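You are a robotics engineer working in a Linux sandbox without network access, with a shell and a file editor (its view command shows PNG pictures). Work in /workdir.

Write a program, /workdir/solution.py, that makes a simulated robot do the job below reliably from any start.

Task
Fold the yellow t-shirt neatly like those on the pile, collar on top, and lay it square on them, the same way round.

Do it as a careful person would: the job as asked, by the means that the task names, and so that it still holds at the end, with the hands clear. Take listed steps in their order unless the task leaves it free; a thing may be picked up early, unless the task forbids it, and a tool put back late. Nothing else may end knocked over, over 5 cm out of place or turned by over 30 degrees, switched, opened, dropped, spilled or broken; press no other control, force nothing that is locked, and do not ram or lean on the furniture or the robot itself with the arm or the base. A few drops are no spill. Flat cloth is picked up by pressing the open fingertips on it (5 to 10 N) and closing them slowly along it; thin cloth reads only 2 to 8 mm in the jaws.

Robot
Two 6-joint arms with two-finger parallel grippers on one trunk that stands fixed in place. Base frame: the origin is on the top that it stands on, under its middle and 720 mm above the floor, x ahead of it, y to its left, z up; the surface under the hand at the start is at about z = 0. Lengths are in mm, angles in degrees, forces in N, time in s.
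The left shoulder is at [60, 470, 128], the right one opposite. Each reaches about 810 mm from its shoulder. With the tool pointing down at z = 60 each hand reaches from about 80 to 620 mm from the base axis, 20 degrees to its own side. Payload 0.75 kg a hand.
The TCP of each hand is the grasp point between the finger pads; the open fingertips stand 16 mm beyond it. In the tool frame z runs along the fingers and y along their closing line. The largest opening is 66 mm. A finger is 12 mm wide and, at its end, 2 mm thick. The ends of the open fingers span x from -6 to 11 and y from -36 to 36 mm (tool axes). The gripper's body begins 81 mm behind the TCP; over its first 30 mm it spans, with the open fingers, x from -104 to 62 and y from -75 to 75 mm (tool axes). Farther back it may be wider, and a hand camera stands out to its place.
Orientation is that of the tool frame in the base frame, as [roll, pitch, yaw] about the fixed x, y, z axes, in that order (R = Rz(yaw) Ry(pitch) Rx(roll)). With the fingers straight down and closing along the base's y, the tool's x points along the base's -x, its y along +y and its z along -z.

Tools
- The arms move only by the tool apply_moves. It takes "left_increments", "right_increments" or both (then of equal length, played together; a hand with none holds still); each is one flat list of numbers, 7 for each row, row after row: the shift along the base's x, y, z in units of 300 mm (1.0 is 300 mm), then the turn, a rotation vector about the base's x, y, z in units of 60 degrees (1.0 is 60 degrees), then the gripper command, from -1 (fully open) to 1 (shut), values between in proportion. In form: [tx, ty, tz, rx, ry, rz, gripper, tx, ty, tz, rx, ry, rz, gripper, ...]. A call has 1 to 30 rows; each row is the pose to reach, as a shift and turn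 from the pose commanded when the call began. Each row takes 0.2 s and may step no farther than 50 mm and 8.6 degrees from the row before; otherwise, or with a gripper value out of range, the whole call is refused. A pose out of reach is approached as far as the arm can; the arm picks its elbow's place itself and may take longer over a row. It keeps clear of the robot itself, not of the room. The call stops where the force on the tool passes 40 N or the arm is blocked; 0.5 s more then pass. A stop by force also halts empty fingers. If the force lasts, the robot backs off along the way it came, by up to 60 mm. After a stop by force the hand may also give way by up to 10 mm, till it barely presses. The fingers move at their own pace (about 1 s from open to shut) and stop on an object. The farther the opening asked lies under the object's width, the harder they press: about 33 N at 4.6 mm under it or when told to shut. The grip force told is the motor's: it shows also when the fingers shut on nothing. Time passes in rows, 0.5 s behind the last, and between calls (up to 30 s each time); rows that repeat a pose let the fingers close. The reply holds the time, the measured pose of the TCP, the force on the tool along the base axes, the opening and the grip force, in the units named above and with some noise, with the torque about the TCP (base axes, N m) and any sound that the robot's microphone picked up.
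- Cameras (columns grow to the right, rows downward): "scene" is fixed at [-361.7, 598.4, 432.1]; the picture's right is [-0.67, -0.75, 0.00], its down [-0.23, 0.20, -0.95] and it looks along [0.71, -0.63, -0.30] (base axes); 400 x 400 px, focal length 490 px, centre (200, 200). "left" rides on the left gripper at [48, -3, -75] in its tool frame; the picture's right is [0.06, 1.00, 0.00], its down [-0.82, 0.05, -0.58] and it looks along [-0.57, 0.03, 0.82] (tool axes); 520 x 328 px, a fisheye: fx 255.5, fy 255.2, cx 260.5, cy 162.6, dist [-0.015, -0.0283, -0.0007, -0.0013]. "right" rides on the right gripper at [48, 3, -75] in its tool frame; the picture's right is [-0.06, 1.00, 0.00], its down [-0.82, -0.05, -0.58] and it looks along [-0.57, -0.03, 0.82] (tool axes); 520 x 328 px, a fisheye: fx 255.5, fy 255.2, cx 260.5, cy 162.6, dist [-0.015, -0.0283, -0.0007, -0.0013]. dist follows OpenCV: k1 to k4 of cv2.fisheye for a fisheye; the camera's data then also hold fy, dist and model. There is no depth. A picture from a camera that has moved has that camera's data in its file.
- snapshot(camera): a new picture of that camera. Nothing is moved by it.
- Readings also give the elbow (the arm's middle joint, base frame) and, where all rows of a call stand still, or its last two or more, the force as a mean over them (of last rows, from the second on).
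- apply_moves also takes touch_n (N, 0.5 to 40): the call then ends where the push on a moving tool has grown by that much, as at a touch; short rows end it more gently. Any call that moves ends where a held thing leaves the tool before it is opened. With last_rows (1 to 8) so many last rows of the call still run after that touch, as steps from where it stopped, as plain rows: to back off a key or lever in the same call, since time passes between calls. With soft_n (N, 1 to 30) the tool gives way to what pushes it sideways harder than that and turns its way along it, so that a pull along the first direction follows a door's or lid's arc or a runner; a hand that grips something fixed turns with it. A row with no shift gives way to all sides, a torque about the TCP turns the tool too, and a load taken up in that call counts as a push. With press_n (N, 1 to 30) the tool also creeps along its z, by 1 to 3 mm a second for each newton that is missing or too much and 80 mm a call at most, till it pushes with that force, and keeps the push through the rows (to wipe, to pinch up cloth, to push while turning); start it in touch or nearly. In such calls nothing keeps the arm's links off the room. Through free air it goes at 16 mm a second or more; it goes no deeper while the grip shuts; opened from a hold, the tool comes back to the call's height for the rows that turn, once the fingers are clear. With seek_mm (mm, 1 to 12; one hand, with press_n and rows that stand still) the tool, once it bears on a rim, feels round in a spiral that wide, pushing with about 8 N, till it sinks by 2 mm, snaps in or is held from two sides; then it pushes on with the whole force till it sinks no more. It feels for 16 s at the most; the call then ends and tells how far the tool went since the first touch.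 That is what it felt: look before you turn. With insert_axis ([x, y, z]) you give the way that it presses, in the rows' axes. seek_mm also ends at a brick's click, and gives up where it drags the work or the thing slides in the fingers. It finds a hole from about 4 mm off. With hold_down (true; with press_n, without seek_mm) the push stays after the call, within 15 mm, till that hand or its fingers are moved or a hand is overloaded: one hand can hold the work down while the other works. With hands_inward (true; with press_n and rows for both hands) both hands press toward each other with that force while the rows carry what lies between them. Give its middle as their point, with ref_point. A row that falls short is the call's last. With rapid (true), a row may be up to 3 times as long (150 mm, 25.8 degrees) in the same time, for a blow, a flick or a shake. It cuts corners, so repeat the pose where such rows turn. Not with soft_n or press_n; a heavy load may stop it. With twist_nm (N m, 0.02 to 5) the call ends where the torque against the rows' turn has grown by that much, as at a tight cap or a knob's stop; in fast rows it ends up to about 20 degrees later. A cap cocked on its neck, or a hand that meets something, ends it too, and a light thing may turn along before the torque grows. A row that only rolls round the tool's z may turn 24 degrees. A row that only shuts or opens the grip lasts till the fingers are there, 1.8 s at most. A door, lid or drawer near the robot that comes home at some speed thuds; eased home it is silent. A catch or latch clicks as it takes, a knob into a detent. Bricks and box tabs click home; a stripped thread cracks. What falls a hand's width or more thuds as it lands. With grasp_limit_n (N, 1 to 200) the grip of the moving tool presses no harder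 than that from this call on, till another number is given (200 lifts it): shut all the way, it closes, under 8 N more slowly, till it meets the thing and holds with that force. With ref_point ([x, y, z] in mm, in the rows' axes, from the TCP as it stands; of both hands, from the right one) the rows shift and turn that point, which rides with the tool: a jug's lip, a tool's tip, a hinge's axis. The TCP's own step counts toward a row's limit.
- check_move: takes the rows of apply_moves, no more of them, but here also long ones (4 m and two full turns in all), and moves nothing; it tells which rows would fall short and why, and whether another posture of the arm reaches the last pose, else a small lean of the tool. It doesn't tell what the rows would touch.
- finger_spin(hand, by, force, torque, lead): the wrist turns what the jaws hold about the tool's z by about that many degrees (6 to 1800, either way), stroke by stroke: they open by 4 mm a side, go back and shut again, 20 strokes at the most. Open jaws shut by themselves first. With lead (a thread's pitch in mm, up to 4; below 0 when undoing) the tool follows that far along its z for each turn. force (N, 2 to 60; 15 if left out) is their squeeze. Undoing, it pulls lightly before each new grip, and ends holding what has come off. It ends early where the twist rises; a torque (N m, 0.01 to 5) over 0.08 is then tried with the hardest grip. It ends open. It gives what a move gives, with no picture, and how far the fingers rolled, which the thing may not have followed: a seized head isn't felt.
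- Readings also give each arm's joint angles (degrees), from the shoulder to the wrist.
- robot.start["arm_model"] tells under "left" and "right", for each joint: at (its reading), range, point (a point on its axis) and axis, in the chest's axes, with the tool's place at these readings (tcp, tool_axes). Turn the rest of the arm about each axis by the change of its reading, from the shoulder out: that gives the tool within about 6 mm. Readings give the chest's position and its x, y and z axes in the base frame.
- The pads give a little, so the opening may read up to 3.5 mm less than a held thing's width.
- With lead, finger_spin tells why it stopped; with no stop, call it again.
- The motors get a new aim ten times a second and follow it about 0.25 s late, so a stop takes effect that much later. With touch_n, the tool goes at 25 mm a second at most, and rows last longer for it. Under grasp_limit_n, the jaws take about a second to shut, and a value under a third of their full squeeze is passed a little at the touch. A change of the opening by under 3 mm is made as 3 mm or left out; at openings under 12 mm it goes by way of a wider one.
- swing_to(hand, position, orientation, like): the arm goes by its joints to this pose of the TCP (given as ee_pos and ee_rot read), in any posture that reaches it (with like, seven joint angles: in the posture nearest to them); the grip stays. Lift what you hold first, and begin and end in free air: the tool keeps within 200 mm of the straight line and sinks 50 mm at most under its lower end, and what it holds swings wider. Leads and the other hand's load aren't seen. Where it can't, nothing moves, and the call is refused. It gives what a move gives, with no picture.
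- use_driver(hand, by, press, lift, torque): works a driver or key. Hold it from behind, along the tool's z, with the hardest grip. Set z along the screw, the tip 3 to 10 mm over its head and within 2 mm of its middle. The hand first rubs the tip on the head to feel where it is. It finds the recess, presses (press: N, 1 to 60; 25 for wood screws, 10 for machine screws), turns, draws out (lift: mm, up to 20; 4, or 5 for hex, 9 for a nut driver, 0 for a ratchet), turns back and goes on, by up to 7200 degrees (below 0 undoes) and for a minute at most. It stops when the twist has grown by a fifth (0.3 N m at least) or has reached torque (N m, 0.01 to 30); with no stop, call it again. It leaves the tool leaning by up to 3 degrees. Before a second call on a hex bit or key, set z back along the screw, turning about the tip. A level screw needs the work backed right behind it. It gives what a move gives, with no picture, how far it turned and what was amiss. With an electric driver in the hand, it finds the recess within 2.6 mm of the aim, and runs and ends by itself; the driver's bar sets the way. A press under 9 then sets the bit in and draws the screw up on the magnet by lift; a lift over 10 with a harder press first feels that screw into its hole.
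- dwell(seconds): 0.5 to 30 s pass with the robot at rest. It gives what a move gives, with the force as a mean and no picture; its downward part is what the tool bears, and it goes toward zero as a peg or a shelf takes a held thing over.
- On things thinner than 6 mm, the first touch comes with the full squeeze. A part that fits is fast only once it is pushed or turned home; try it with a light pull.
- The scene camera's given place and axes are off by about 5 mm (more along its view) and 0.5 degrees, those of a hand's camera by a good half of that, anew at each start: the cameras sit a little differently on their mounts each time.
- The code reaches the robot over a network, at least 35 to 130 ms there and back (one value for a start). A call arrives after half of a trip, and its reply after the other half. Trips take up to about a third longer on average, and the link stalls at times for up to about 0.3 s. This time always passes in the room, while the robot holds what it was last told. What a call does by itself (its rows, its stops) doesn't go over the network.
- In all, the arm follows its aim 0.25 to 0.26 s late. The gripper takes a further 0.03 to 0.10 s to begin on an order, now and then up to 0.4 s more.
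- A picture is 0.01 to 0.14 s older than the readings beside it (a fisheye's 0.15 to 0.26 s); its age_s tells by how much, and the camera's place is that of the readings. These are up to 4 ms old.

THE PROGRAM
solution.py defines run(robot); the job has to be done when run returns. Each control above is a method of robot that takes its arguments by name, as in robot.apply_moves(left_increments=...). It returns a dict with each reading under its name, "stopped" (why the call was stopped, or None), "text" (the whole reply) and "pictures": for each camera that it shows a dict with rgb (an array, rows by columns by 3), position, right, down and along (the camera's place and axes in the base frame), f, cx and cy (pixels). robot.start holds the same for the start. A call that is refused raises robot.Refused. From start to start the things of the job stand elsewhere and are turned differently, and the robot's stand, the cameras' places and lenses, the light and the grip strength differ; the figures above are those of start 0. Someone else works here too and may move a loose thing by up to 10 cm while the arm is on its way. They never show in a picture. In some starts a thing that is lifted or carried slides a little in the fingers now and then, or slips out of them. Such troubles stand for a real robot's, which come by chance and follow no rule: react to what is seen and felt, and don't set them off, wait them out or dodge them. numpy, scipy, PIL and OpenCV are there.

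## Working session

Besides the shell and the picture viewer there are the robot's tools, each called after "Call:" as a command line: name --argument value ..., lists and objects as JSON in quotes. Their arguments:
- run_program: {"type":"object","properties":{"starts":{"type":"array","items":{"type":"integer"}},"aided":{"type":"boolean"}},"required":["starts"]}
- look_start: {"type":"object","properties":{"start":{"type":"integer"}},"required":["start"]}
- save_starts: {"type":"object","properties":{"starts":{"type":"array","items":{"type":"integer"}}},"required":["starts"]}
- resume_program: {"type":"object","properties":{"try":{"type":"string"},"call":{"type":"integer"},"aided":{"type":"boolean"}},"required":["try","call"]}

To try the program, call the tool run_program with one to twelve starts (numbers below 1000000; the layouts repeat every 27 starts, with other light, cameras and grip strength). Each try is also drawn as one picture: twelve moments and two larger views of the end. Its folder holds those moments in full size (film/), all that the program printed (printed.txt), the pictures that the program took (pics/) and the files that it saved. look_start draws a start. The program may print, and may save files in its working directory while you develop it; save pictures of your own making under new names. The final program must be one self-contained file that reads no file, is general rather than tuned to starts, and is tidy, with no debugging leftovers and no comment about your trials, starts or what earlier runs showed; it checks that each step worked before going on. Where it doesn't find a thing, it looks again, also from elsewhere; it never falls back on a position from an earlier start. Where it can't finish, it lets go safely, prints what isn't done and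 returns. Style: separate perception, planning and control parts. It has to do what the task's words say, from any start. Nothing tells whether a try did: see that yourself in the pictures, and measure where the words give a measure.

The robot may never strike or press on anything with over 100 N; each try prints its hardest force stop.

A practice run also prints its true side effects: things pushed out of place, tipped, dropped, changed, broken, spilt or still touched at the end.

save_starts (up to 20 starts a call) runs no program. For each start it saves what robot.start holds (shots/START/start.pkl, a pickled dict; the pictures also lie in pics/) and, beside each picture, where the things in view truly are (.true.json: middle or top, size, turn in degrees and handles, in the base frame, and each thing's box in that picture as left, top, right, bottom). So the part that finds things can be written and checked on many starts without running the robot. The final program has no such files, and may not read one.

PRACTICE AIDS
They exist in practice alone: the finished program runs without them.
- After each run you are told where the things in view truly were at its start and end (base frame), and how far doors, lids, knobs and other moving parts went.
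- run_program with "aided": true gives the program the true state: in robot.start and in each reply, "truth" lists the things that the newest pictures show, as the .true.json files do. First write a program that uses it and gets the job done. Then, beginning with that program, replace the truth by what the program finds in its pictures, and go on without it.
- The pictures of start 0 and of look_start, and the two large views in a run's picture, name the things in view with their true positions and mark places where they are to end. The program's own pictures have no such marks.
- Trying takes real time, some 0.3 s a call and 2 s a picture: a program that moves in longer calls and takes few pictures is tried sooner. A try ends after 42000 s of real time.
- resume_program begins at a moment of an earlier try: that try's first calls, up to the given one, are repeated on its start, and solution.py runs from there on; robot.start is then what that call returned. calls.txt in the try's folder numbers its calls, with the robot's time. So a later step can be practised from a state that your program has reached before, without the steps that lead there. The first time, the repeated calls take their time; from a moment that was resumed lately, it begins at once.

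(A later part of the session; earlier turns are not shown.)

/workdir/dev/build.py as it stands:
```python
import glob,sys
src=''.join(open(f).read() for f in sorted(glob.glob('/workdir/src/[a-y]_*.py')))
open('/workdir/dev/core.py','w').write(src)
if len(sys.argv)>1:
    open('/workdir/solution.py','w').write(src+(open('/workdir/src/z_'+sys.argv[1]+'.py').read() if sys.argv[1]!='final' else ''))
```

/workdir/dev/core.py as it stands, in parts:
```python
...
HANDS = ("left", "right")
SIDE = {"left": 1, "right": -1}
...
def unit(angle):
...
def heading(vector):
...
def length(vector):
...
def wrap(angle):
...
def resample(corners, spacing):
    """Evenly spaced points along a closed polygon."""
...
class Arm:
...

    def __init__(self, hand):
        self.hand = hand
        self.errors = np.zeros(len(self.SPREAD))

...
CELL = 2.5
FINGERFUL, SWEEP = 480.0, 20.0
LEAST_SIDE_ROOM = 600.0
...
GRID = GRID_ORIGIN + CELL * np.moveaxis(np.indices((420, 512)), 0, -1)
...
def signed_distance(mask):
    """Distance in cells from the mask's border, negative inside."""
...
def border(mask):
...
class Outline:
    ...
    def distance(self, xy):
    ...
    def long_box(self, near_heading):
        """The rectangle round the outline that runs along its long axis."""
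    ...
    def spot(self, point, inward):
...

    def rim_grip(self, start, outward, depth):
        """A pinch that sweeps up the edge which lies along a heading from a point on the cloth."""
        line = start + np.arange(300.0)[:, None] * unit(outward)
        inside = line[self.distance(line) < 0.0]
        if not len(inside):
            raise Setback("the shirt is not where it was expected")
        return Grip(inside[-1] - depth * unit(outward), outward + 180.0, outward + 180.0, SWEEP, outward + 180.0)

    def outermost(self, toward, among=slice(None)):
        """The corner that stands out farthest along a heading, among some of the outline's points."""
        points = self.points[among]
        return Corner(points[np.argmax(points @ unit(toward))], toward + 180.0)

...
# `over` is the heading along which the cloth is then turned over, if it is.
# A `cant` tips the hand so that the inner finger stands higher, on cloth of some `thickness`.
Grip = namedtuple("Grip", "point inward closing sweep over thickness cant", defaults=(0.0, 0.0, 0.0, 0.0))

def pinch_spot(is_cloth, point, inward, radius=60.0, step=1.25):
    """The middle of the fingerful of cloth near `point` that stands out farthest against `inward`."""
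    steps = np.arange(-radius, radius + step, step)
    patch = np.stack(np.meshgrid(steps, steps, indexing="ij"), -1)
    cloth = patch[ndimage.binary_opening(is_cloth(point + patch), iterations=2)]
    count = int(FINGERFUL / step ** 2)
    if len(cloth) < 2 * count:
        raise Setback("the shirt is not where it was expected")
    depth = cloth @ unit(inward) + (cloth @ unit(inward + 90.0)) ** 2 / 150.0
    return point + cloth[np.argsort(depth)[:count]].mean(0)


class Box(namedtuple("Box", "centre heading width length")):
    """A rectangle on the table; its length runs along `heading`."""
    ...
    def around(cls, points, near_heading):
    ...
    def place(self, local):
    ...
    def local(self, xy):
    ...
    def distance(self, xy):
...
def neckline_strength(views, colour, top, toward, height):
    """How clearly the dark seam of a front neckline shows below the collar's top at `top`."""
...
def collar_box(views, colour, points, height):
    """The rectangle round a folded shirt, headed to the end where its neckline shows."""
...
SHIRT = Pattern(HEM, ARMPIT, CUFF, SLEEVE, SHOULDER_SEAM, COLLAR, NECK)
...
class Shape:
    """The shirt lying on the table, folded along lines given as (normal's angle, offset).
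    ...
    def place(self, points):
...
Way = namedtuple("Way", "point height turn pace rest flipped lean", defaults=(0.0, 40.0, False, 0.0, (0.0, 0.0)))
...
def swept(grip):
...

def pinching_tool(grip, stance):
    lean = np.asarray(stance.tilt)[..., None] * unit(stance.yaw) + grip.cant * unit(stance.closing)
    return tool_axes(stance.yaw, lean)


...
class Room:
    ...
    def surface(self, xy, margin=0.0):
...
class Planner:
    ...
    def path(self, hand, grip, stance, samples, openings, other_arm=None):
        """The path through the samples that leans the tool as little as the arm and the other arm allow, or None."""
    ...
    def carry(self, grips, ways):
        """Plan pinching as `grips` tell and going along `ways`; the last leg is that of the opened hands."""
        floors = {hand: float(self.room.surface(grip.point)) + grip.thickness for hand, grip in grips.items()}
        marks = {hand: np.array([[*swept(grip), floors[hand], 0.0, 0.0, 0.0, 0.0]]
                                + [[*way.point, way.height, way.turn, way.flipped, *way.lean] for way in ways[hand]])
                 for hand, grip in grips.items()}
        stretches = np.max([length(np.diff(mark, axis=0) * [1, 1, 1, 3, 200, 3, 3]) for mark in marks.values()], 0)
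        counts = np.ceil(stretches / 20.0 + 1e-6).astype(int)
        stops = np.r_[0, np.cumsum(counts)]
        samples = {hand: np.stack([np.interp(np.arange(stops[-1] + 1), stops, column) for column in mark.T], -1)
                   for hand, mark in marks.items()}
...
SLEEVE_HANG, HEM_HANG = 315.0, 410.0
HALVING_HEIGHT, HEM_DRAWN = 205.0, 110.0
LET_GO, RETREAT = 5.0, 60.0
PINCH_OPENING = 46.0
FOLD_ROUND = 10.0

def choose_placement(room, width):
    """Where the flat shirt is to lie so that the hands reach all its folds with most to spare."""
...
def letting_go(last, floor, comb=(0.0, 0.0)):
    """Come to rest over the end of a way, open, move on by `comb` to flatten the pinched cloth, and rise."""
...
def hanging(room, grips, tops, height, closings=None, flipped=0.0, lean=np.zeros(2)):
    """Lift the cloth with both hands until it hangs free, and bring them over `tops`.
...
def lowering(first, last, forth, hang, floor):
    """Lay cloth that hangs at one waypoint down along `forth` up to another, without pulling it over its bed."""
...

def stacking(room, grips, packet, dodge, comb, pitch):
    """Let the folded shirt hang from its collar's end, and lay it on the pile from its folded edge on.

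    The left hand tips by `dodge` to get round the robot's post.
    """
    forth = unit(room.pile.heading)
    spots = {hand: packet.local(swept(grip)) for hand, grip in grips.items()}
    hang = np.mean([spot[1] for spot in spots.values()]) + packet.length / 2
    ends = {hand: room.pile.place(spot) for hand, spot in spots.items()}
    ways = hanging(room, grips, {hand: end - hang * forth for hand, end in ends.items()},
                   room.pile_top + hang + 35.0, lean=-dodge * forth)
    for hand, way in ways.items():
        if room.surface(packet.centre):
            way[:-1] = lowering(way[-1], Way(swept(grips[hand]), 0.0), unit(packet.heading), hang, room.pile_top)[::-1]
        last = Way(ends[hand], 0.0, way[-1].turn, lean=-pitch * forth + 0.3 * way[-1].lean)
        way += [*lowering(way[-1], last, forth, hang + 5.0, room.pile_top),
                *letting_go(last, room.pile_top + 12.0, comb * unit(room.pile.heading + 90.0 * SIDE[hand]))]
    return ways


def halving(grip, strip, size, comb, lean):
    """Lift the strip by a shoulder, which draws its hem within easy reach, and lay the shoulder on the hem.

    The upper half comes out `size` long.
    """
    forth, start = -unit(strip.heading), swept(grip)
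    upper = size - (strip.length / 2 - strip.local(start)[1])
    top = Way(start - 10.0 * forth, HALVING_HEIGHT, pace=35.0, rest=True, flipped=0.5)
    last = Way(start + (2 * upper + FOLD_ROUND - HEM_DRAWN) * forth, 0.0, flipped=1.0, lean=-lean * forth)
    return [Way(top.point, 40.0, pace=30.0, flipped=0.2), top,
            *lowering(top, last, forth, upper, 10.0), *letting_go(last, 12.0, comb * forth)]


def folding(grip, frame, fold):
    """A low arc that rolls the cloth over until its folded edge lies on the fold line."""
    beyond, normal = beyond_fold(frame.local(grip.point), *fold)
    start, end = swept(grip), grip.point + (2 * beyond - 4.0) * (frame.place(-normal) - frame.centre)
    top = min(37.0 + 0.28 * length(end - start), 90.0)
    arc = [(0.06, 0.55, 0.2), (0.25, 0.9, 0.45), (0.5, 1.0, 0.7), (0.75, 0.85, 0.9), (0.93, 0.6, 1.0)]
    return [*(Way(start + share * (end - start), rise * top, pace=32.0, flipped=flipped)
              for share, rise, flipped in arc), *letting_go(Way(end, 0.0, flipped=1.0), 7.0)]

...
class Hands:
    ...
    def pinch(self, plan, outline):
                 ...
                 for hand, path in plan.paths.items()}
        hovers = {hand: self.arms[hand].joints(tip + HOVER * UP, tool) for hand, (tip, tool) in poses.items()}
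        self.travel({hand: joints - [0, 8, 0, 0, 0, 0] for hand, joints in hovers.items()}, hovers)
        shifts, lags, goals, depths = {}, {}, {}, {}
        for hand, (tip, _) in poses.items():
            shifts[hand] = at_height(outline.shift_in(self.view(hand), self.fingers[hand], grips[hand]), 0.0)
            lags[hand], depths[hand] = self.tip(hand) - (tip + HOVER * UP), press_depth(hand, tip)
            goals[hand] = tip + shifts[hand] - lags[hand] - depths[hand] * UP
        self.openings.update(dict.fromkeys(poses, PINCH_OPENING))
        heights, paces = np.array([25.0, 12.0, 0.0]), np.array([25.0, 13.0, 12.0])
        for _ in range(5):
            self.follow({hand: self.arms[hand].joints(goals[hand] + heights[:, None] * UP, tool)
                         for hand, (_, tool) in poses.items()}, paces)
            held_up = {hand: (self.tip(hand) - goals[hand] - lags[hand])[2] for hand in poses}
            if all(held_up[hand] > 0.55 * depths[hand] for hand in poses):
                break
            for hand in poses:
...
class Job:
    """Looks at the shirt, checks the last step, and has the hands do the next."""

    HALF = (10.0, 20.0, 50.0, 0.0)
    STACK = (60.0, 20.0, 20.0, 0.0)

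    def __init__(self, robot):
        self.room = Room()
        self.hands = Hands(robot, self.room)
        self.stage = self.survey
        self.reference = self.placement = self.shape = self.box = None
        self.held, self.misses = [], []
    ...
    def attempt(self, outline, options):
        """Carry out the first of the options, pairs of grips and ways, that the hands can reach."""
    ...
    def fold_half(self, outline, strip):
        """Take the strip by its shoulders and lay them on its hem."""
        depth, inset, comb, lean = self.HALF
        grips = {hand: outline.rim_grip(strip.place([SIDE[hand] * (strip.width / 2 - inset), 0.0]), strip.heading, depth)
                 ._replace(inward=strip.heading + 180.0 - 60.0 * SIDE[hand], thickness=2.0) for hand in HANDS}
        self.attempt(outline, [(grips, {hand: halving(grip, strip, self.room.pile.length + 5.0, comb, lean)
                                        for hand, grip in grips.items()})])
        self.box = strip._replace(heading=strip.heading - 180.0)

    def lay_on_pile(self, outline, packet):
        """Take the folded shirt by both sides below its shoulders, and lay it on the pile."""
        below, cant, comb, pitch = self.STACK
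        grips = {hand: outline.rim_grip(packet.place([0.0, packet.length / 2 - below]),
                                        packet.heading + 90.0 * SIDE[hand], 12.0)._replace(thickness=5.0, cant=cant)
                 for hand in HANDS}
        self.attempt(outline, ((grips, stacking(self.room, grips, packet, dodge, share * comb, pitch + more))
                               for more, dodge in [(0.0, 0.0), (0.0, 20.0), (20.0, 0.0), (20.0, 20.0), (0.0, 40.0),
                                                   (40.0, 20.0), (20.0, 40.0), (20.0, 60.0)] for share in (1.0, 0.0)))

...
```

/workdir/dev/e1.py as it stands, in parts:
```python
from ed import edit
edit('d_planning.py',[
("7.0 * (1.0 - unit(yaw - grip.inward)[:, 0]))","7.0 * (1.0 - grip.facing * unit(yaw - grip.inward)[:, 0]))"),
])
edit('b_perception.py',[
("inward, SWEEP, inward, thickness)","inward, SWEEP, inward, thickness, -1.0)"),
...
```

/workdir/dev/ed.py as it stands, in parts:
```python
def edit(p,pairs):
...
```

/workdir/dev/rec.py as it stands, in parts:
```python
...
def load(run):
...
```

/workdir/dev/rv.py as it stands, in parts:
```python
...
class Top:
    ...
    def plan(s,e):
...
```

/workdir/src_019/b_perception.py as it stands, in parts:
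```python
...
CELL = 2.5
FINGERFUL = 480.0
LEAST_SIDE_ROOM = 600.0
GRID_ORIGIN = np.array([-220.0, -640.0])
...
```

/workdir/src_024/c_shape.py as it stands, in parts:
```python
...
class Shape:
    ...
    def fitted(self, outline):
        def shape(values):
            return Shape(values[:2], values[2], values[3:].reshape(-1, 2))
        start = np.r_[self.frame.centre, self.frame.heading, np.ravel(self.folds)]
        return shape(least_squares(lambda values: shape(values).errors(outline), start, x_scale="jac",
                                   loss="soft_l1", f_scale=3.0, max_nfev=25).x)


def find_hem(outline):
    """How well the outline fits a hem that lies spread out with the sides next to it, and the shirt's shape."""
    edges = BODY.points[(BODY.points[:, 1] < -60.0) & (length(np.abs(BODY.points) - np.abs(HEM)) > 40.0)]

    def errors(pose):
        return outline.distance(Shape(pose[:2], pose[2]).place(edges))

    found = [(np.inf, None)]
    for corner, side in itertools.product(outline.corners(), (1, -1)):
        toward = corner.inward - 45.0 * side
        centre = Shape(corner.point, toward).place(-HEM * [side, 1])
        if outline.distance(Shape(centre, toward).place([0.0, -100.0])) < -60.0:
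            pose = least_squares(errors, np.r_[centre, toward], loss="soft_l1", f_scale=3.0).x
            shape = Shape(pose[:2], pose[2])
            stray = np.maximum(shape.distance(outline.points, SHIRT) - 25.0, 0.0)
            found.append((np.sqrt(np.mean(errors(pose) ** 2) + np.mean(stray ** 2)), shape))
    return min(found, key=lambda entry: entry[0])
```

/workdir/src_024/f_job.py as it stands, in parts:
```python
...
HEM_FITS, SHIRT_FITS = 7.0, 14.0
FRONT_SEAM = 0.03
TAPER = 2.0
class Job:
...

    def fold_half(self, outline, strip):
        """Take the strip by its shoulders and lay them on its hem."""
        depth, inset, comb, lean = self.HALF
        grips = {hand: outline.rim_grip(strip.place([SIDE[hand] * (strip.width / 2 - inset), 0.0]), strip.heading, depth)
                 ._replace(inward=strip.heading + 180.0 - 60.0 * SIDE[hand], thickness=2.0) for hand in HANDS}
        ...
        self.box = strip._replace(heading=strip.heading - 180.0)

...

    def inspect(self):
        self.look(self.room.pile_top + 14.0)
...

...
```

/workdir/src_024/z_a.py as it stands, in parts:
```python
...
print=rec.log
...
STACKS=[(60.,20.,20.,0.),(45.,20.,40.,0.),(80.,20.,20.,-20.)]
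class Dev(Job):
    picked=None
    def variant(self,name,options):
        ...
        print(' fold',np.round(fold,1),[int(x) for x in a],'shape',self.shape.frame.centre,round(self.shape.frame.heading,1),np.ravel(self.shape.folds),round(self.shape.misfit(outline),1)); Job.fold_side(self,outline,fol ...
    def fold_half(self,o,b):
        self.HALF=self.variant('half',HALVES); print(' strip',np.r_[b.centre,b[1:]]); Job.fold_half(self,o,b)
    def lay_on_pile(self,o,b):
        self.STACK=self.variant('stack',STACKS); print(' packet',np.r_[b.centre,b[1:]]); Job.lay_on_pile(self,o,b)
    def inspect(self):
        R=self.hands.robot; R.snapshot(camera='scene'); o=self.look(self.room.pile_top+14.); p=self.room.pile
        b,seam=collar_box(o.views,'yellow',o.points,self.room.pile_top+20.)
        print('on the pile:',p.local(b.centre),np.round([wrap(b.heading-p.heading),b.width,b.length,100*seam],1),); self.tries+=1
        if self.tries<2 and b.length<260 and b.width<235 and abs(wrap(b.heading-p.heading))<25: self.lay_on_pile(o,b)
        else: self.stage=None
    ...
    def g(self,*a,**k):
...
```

View /workdir/pics/a.png

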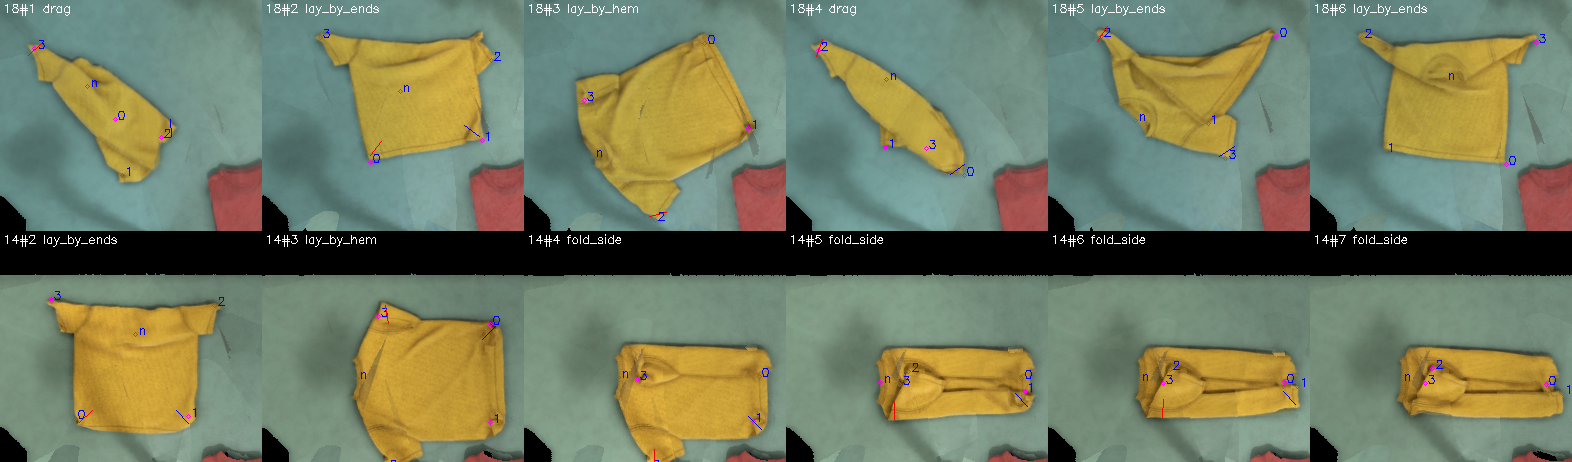

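```bash
cd /workdir && grep "^ fold" runs/024_start14/log.txt | cut -c1-160; python3 - <<'E'
import sys; sys.path.insert(0,'/workdir/dev')
from ed import edit
edit('b_perception.py',[
('FINGERFUL, SWEEP = 480.0, 20.0','FINGERFUL = 480.0\nPINCH_OPENING, SWEEP = 46.0, 20.0'),
(('    def rim_grip(','    def outermost('),'''    def end_grip(self, box, side, slant, opening, thickness):
        """A pinch through all layers at the right (side 1) or left (-1) corner of a folded shirt's collar end."""
        corner = self.outermost(box.heading - 45.0 * side)
        closing, deeper = box.heading + 180.0 - slant * side, (opening - PINCH_OPENING) / 2
        return Grip(self.spot(corner.point, corner.inward) + deeper * unit(closing), corner.inward, closing,
                    SWEEP + deeper, box.heading + 180.0, thickness, opening)

'''),
(('# A `cant` tips','\n\ndef pinch_spot'),'''# The inner finger presses on cloth of some `thickness`; the outer one reaches down beside it.
Grip = namedtuple("Grip", "point inward closing sweep over thickness opening",
                  defaults=(0.0, 0.0, 0.0, PINCH_OPENING))
'''),
])
edit('d_planning.py',[
('PINCH_OPENING = 46.0\n',''),
('def pinching_tool(','''def cant(grip):
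    """How far the hand tips so that its inner finger stands as much higher as the cloth is thick."""
    return np.degrees(grip.thickness / grip.opening)


def pinching_tool('''),
('grip.cant *','cant(grip) *'),
('float(self.room.surface(grip.point)) + grip.thickness for','float(self.room.surface(grip.point, 30.0)) + grip.thickness / 2 for'),
(('def stacking(','def folding('),'''def stacking(room, grips, packet, dodge, comb, pitch):
    """Let the folded shirt hang from its collar's end, and lay it on the pile from its folded edge on.

    The left hand tips by `dodge` to get round the robot's post.
    """
    forth = unit(room.pile.heading)
    spots = {hand: packet.local(swept(grip)) for hand, grip in grips.items()}
    hang = np.mean([spot[1] for spot in spots.values()]) + packet.length / 2
    ends = {hand: room.pile.place(spot) for hand, spot in spots.items()}
    ways = hanging(room, grips, {hand: end - hang * forth for hand, end in ends.items()},
                   room.pile_top + hang + 40.0, lean=-dodge * forth)
    for hand, way in ways.items():
        if room.surface(packet.centre):
            way[:-1] = lowering(way[-1], Way(swept(grips[hand]), 0.0), unit(packet.heading), hang, room.pile_top)[::-1]
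        last = Way(ends[hand], 0.0, way[-1].turn, lean=-pitch * forth + 0.3 * way[-1].lean)
        way += [*lowering(way[-1], last, forth, hang + 5.0, room.pile_top),
                *letting_go(last, room.pile_top + 12.0, -comb * unit(grips[hand].closing + last.turn))]
    return ways


def halving(grip, strip, size, comb, height):
    """Lift the strip by a shoulder, which draws its hem within easy reach, and lay the shoulder on the hem.

    The upper half comes out `size` long.
    """
    forth, start = -unit(strip.heading), swept(grip)
    upper = size - (strip.length / 2 - strip.local(start)[1])
    top = Way(start - 10.0 * forth, height, pace=35.0, rest=True, flipped=0.5)
    last = Way(start + (2 * upper + FOLD_ROUND - (height - SAG)) * forth, 0.0, flipped=1.0)
    return [Way(top.point, 40.0, pace=30.0, flipped=0.2), top,
            *lowering(top, last, forth, upper, 10.0), *letting_go(last, 12.0, comb * forth)]


'''),
('HALVING_HEIGHT, HEM_DRAWN = 205.0, 110.0','SAG = 100.0'),
])
edit('e_control.py',[('self.openings.update(dict.fromkeys(poses, PINCH_OPENING))','self.openings.update({hand: grip.opening for hand, grip in grips.items()})')])
edit('f_job.py',[
(('    HALF = (','\n    def __init__'),'    HALF = (30.0, 50.0, 45.0, 250.0)\n    STACK = (25.0, 56.0, 0.0, 0.0)\n'),
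(('        depth, inset, comb, lean','        self.box = strip'),'''        slant, opening, comb, height = self.HALF
        grips = {hand: outline.end_grip(strip, SIDE[hand], slant, opening, 3.0) for hand in HANDS}
        self.attempt(outline, [(grips, {hand: halving(grip, strip, self.room.pile.length + 5.0, comb, height)
                                        for hand, grip in grips.items()})])
'''),
(('        """Take the folded shirt by both sides','        self.attempt(outline, ((grips, stacking'),'''        """Take the folded shirt by the corners of its collar's end, and lay it on the pile."""
        slant, opening, comb, pitch = self.STACK
        grips = {hand: outline.end_grip(packet, -SIDE[hand], slant, opening, 5.0) for hand in HANDS}
'''),
])
E
python3 dev/build.py
cat > dev/feas.py <<'E'
import sys,pickle,time; sys.path.insert(0,'/workdir/dev')
from core import *
LAY=pickle.load(open('/workdir/dev/layouts.pkl','rb'))
class O(Outline):
    def __init__(s,mask): s.mask=mask; s.field=CELL*signed_distance(mask); s.points=resample(border(mask),4.); s.centre=GRID[mask].mean(0)
def show(plan):
    d=''
    for h,p in plan.paths.items():
        ln=np.degrees(np.arccos(np.clip(-p.tools[:,2,2],-1,1))); sk=wrap(2*(heading(p.tools[0][:,1])-plan.grips[h].closing))/2
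        d+=f' {h[0]} sk{sk:3.0f} lean {ln[0]:2.0f}/{ln[plan.rests[1]]:2.0f}/{ln[plan.rests[-2]]:2.0f}'
    return d
def make(i):
    class R: start=pickle.load(open('/workdir/shots/0/start.pkl','rb'))
    job=Job(R); p,job.room.pile_top,job.room.walls,err,_=LAY[i]; job.room.pile=Box(*p)
    for h in HANDS: job.hands.arms[h].errors=err[h]
    job.placement=choose_placement(job.room,180.); job.out=[]
    def carry(plan,o): job.out.append(show(plan)); job.plan=plan
    job.hands.carry=carry; return job
def tryit(job,f,*a):
    t=time.time()
    try: f(*a)
    except Unreachable: job.out.append(' UNREACHABLE'.ljust(45))
    job.out[-1]+=f' {time.time()-t:2.0f}s'
FOLDS=[(-2.,87.),(182.,87.)]
def chain(i,half=None,stack=None,shift=(0,-5)):
    job=make(i); f=job.placement.frame
    if half: job.HALF=half
    if stack: job.STACK=stack
    o=O(Shape(f.place(shift),f.heading,FOLDS).distance(GRID,SHIRT)<0); tryit(job,job.fold_half,o,o.long_box(f.heading))
    drawn=job.HALF[3]-SAG; g=Shape(f.place(np.add(shift,[0,drawn-8])),f.heading,FOLDS+[(90.,-6.)])
    o=O(g.distance(GRID,SHIRT)<0); tryit(job,job.lay_on_pile,o,Box.around(o.points,f.heading-180))
    return f'{i:2d}'+' |'.join(job.out)
if __name__=='__main__':
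    from multiprocessing import Pool
    L=eval(sys.argv[1]); a=eval(sys.argv[2]) if len(sys.argv)>2 else ()
    with Pool(2) as P:
        for s in P.starmap(chain,[(i,*a) for i in L]): print(s)
E
OMP_NUM_THREADS=1 python3 dev/feas.py "[0,1,2,5,6,7,14,15,17,21,22,20]"
```

```text
 fold [-2.  88.2] [1, 1] shape [291.8  -0.3] 90.3 [] 12.1
 fold [182.   98.2] [1, 1] shape [301.1  -3.7] 91.5 [-3.9 78.2] 9.1
 fold [182.  100.2] [1, 1] shape [340.6   1. ] 89.1 [  0.   32.6 185.  138.6] 6.6
 fold [182.  100.2] [1, 1] shape [341.3  -3.1] 88.4 [ -1.6  28.9 185.1 139.6] 5.5
 0 l sk  0 lean  3/ 3/ 5 r sk -1 lean 35/50/38  0s | l sk -2 lean 42/54/14 r sk  0 lean  5/11/32  0s
 1 l sk  0 lean  3/ 3/ 5 r sk -1 lean 35/50/37  0s | l sk -2 lean 35/55/10 r sk  0 lean  5/10/32  0s
 2 l sk  0 lean  3/ 3/ 6 r sk -1 lean 35/47/39  0s | l sk  8 lean 35/37/26 r sk  0 lean  5/ 8/20  1s
 5 l sk  0 lean  3/ 3/ 6 r sk -1 lean 35/49/36  0s | l sk  8 lean 42/29/27 r sk  0 lean  5/30/18  4s
 6 l sk  0 lean  3/ 3/ 5 r sk -1 lean 35/50/37  0s | l sk  8 lean 35/28/ 8 r sk  0 lean  5/17/30  2s
 7 l sk  0 lean  3/ 3/ 5 r sk -1 lean 35/50/40  0s | l sk -2 lean 35/44/27 r sk  0 lean  5/ 4/15  0s
14 l sk -0 lean  3/ 3/12 r sk -1 lean 42/43/21  0s | l sk 28 lean 35/65/43 r sk  0 lean  9/15/33 25s
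15 l sk  0 lean  3/ 3/ 8 r sk -1 lean 35/47/37  0s | l sk -2 lean 42/46/35 r sk  0 lean  5/ 7/10  0s
17 l sk  0 lean  3/ 3/ 5 r sk -1 lean 35/50/38  0s | l sk -2 lean 42/38/37 r sk  0 lean  5/10/12  0s
21 l sk  0 lean  3/ 3/ 8 r sk -1 lean 35/49/36  0s | l sk 18 lean 35/39/50 r sk  0 lean  5/ 5/32  4s
22 l sk  0 lean  3/ 3/ 5 r sk -1 lean 35/50/38  0s | UNREACHABLE                                  52s
20 l sk  0 lean  3/ 3/ 5 r sk -1 lean 35/50/38  0s | l sk -2 lean 35/33/30 r sk  0 lean  5/13/12  0s
```

```bash
cd /workdir && python3 - <<'E'
import sys; sys.path.insert(0,'/workdir/dev')
from ed import edit
edit('c_shape.py',[
(('        start = np.r_[self.frame.centre','\n\ndef find_hem'),'''
        def errors(values):
            return np.r_[shape(values).errors(outline), values[3:] - start[3:]]

        start = np.r_[self.frame.centre, self.frame.heading, np.ravel(self.folds)]
        return shape(least_squares(errors, start, x_scale="jac", loss="soft_l1", f_scale=3.0, max_nfev=25).x)
''')])
edit('f_job.py',[('FRONT_SEAM = 0.03','FRONT_SEAM = 0.045')])
edit('z_a.py',[
(('HALVES=','class Dev'),'''VARIANTS=[((30.,50.,45.,250.),(25.,56.,0.,0.)),((15.,50.,45.,205.),(10.,60.,25.,0.)),((30.,46.,30.,205.),(35.,56.,25.,0.)),((30.,50.,45.,0.),(25.,56.,0.,0.))]
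def direct(room,grips,strip,dodge,comb):
    forth=unit(room.pile.heading); spots={h:strip.local(swept(g)) for h,g in grips.items()}
    below=strip.length/2-np.mean([s[1] for s in spots.values()]); hang=strip.length-below; upper=room.pile.length-below; lower=hang-upper-FOLD_ROUND
    at=lambda h,s:room.pile.place([-spots[h][0],s-room.pile.length/2]); top=room.pile_top
    ways=hanging(room,grips,{h:at(h,lower) for h in HANDS},top+hang+25.,flipped=1.)
    for h,w in ways.items():
        a=w[-1]._replace(rest=False,pace=30.); lean=-dodge*forth*(h=='left')
        rear=a._replace(point=at(h,-5.),height=top+upper+20.,rest=True,lean=lean); last=Way(at(h,upper),0.,a.turn,flipped=1.,lean=.3*lean)
        w+=[a._replace(point=at(h,lower-12.),height=top+hang-10.),a._replace(point=at(h,lower-60.),height=top+hang-40.),rear,*lowering(rear,last,forth,upper,top+10.)[1:],*letting_go(last,top+12.,comb*forth)]
    return ways
'''),
(("    def fold_half(","    def inspect"),'''    def fold_half(self,o,b):
        self.HALF,self.STACK=self.variant('v',VARIANTS); print(' strip',np.r_[b.centre,b[1:]])
        if self.HALF[3]: return Job.fold_half(self,o,b)
        grips={h:o.end_grip(b,SIDE[h],*self.HALF[:2],3.) for h in HANDS}
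        self.attempt(o,((grips,direct(self.room,grips,b,d,self.HALF[2])) for d in(0.,20.,40.))); self.stack=self.inspect
    def lay_on_pile(self,o,b):
        print(' packet',np.r_[b.centre,b[1:]]); Job.lay_on_pile(self,o,b)
'''),
("b,seam=collar_box(o.views,'yellow',o.points,self.room.pile_top+20.)","b=Box.around(o.points,p.heading); seam=neckline_strength(o.views,'yellow',b.place([0,b.length/2]),b.heading,self.room.pile_top+20.)"),
("b.length<260 and b.width<235 and","b.length<250 and b.width<225 and length(b.centre-p.centre)<30 and"),
])
E
rm -f locks/*; python3 dev/build.py a; cat dev/dry.py; cd dev && (timeout 560 python3 dry.py 0 2 3 4 2>&1 | grep -v "^  \[\|shift" | cut -c1-140 | tail -60)
```

```text
from sim import *
from t1 import mosaic,px
import traceback,rec,os,builtins
rec.log=builtins.print; rec.dump=lambda x:None
os.makedirs('/workdir/locks',exist_ok=True)
exec(open('/workdir/src/z_a.py').read(),core.__dict__)
core.print=lambda *a:None if a[0] in('STEP','  shift') else builtins.print(*a)
def dry(i,noise=(8,8,2),pics=None):
    R=Sim(i); rng=np.random.default_rng(i); R.n=0; R.t0=time.time(); R.Y=None; R.tag=''
    job=core.Dev(R); carry=job.hands.carry; T=[time.time()]
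    def c(plan,outline):
        cpu=time.time()-T[0]; t0,a0=R.t,R.awake; carry(plan,outline); n=R.tag; d=''
        for h,p in plan.paths.items():
            q=job.hands.arms[h].joints(*p); ln=np.degrees(np.arccos(np.clip(-p.tools[:,2,2],-1,1))); sk=wrap(2*(heading(p.tools[0][:,1])-plan.grips[h].closing))/2
            d+=f' {h[0]} {plan.grips[h].point.round()} skew {sk:.0f} lean {ln[0]:.0f}/{ln.max():.0f}/{ln[plan.rests[-2]]:.0f} top {p.tips[:,2].max():.0f}'
        print(i,n,f'cpu {cpu:.1f} sim {R.t-t0:.1f} awake {R.awake-a0:.1f}',d)
        if pics is not None:
            im=mosaic(outline.views,3)
            for h,p in plan.paths.items():
                col=(255,0,0) if h=='left' else (0,0,255)
                cv2.polylines(im,[np.array([px(x[:2]) for x in p.tips])],False,col)
                for r in plan.rests[:-1]:
                    a=p.tips[r,:2]; y=p.tools[r][:2,1]; x=p.tools[r][:2,0]; cv2.line(im,px(a-23*y),px(a+23*y),(255,255,255),2); cv2.line(im,px(a),px(a+25*x),(0,0,0))
            pics.append(im[30:,60:-60])
        if n=='drag':
            a=plan.paths['left'].tips[-1,:2]; tw=heading(a-[260,-10])
            R.poly=[Box(a,tw,0,0).place(np.array([[0,14],[25,-20],[60,-200],[30,-440],[-50,-430],[-130,-330],[-70,-200],[-25,-20]])*[-1,1])]
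        elif n=='lay_by_ends':
            a,b=[plan.paths[h].tips[-1,:2] for h in HANDS]
            R.set_shape(Shape((a+b)/2-[108,0]+rng.normal(size=2)*noise[:2],rng.normal()*noise[2],[(90,100)]))
        elif n=='lay_by_hem':
            p=job.placement; R.shape=Shape(p.frame.centre+rng.normal(size=2)*noise[:2],p.frame.heading+rng.normal()*noise[2]); R.set_shape(R.shape)
        elif n=='fold_side':
            R.shape=R.shape.folded_along([(-TAPER,86.),(180+TAPER,86.)][len(R.shape.folds)]); R.set_shape(R.shape)
        elif n=='fold_half':
            f=R.shape.frame; R.set_shape(Shape(f.place([0,95]),f.heading,R.shape.folds+[(90.,-10.)]))
        elif n=='lay_on_pile':
            b=R.pile; R.poly=[b.place(np.array([[1,1],[1,-1],[-1,-1],[-1,1]])*[b.width/2,b.length/2])]; R.z=R.top+14; R.neck=b
        T[0]=time.time()
    job.hands.carry=c
    core.script(job,R)
    print(i,'total sim',round(R.t),'awake',round(R.awake))
    return R,job
if __name__=='__main__':
    pics=[]
    for i in sys.argv[1:]: dry(int(i),pics=pics)
    save(tile(pics[:9],3),'a')
 strip [378.3  77.6 118.3 185.  422. ]
0 fold_half cpu 1.4 sim 20.8 awake 11.6  l [360. 281.] skew 0 lean 3/13/3 top 250 r [219. 206.] skew -1 lean 35/50/38 top 250
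 packet [388.   58.4 -61.7 183.2 217.4]
0 lay_on_pile cpu 1.7 sim 19.6 awake 12.6  l [496.  22.] skew 18 lean 42/45/15 top 251 r [359. -52.] skew 0 lean 5/27/27 top 251
on the pile: [0.7 0.6] [ -0.2 180.6 217.8  11.7]
 packet [ 157.6 -215.    28.4  180.6  217.8]
0 lay_on_pile cpu 4.7 sim 15.4 awake 11.4  l [ 203. -102.] skew -1 lean 15/49/14 top 261 r [ 277. -239.] skew 0 lean 9/17/17 top 261
on the pile: [0.7 0.6] [ -0.2 180.6 217.8  11.8]
0 total sim 348 awake 89
pile [ 172.1 -217.3  -12.8  178.2  216.2] 41.0 placement (array([384.,  76.]), np.float64(120.0))
2 drag cpu 15.7 sim 17.5 awake 13.4  l [135. 269.] skew -30 lean 0/65/0 top 520
2 lay_by_ends cpu 1.4 sim 19.0 awake 11.2  l [560. 348.] skew -0 lean 0/0/0 top 340 r [329.  -4.] skew 0 lean 0/15/10 top 340
2 lay_by_hem cpu 1.4 sim 21.8 awake 14.0  l [283. 216.] skew 0 lean 0/40/40 top 425 r [279. -78.] skew 0 lean 0/85/0 top 425
 fold [-2.  87.1] [1, 1] shape [364.2  90.2] 122.3 [] 0.7
2 fold_side cpu 1.3 sim 14.4 awake 8.8  l [504. 296.] skew -0 lean 0/0/0 top 90 r [596.  -3.] skew -10 lean 42/42/16 top 69
 fold [182.   90.2] [1, 1] shape [365.4  90.7] 122.2 [-1.9 84. ] 0.5
2 fold_side cpu 1.3 sim 16.6 awake 8.0  l [119.  53.] skew 0 lean 0/0/0 top 90 r [ 349. -159.] skew 0 lean 0/0/0 top 68
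VARIANT v ((15.0, 50.0, 45.0, 205.0), (10.0, 60.0, 25.0, 0.0))
 strip [365.7  88.5 122.3 184.4 421.5]
2 fold_half cpu 1.4 sim 20.0 awake 11.4  l [333. 290.] skew 0 lean 3/18/8 top 205 r [198. 204.] skew -1 lean 42/44/38 top 205
 packet [377.2  70.  -57.6 183.8 217.9]
   !! t=264.1 clearance -1 margin 3
   !! t=266.7 clearance -5 margin 18
2 lay_on_pile cpu 2.1 sim 19.4 awake 9.8  l [488.  44.] skew 18 lean 42/42/26 top 244 r [354. -41.] skew 0 lean 5/32/19 top 244
on the pile: [ 0.3 -0.6] [ -0.6 181.3 220.9  10.9]
 packet [ 171.1 -217.4  -13.3  181.3  220.9]
2 lay_on_pile cpu 3.6 sim 18.6 awake 9.2  l [ 279. -162.] skew -1 lean 35/41/29 top 258 r [ 244. -316.] skew 0 lean 8/20/19 top 258
on the pile: [ 0.3 -0.6] [ -0.6 181.3 220.9  10.8]
2 total sim 335 awake 86
pile [ 145.8 -236.4   18.5  179.3  219. ] 38.0 placement (array([376.,  84.]), np.float64(117.5))
3 drag cpu 12.4 sim 17.3 awake 12.0  l [159. 186.] skew 0 lean 0/65/0 top 520
3 lay_by_ends cpu 3.4 sim 16.6 awake 11.2  l [560. 349.] skew 0 lean 0/0/0 top 340 r [329.  -4.] skew 0 lean 0/15/10 top 340
3 lay_by_hem cpu 1.4 sim 22.0 awake 14.2  l [294. 193.] skew 0 lean 0/40/35 top 425 r [ 297. -100.] skew 0 lean 0/90/0 top 425
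 fold [-2.  87.6] [1, 1] shape [371.2  80.4] 117.0 [] 0.8
3 fold_side cpu 1.2 sim 14.0 awake 8.2  l [528. 273.] skew 0 lean 0/0/0 top 90 r [594. -33.] skew 0 lean 35/35/13 top 69
 fold [182.  91.] [1, 1] shape [371.9  80.8] 117.0 [-2.  84.2] 0.7
3 fold_side cpu 1.4 sim 16.4 awake 8.0  l [123.  66.] skew 0 lean 0/0/0 top 90 r [ 334. -166.] skew 0 lean 0/0/0 top 67
VARIANT v ((30.0, 46.0, 30.0, 205.0), (35.0, 56.0, 25.0, 0.0))
 strip [372.9  78.8 117.1 184.4 421.3]
3 fold_half cpu 1.4 sim 20.6 awake 11.4  l [358. 283.] skew 0 lean 4/23/13 top 205 r [215. 210.] skew -1 lean 35/46/35 top 205
 packet [382.3  59.6 -62.8 183.8 216.7]
3 lay_on_pile cpu 1.6 sim 20.0 awake 12.8  l [490.  20.] skew 8 lean 35/55/19 top 250 r [352. -51.] skew 0 lean 5/24/18 top 250
on the pile: [0.3 0.5] [ -0.2 183.4 222.9  11.9]
 packet [ 146.2 -236.3   18.4  183.4  222.9]
3 lay_on_pile cpu 3.9 sim 26.2 awake 11.8  l [ 213. -131.] skew -1 lean 15/55/19 top 266 r [ 263. -279.] skew 0 lean 9/14/9 top 266
on the pile: [0.3 0.5] [ -0.2 183.4 222.9  11.9]
3 total sim 342 awake 90
pile [ 141.  -234.9    3.1  178.1  218. ] 38.0 placement (array([376.,  84.]), np.float64(117.5))
4 drag cpu 13.8 sim 15.7 awake 12.0  l [105.  80.] skew 0 lean 0/65/0 top 520
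4 lay_by_ends cpu 3.3 sim 16.6 awake 11.2  l [560. 347.] skew 0 lean 0/0/0 top 340 r [329.  -4.] skew 0 lean 0/15/10 top 340
4 lay_by_hem cpu 1.4 sim 22.2 awake 14.4  l [266. 203.] skew 0 lean 0/40/35 top 425 r [283. -89.] skew 0 lean 0/90/0 top 425
 fold [-2. 87.] [1, 1] shape [381.   70.7] 117.6 [] 0.7
4 fold_side cpu 1.3 sim 14.0 awake 8.2  l [537. 265.] skew 0 lean 0/0/0 top 90 r [604. -41.] skew 0 lean 42/42/16 top 69
 fold [182.   90.2] [1, 1] shape [382.1  71.3] 117.5 [-1.9 83.9] 0.6
4 fold_side cpu 1.3 sim 16.6 awake 8.0  l [133.  55.] skew 0 lean 0/0/0 top 90 r [ 345. -177.] skew 0 lean 0/0/0 top 68
VARIANT v ((30.0, 50.0, 45.0, 0.0), (25.0, 56.0, 0.0, 0.0))
 strip [383.   68.3 117.5 185.4 420.1]
4 fold_half cpu 1.6 sim 26.0 awake 16.8  l [367. 272.] skew 0 lean 3/72/27 top 442 r [225. 198.] skew -1 lean 35/47/23 top 442
on the pile: [-273.   265.9] [ 19.9 223.8 167.4   0. ]
4 total sim 262 awake 71
```

```bash
cd /workdir && rm -f locks/* && python3 dev/build.py a && rm -rf src_025 && cp -r src src_025
```

```text
(no output)
```

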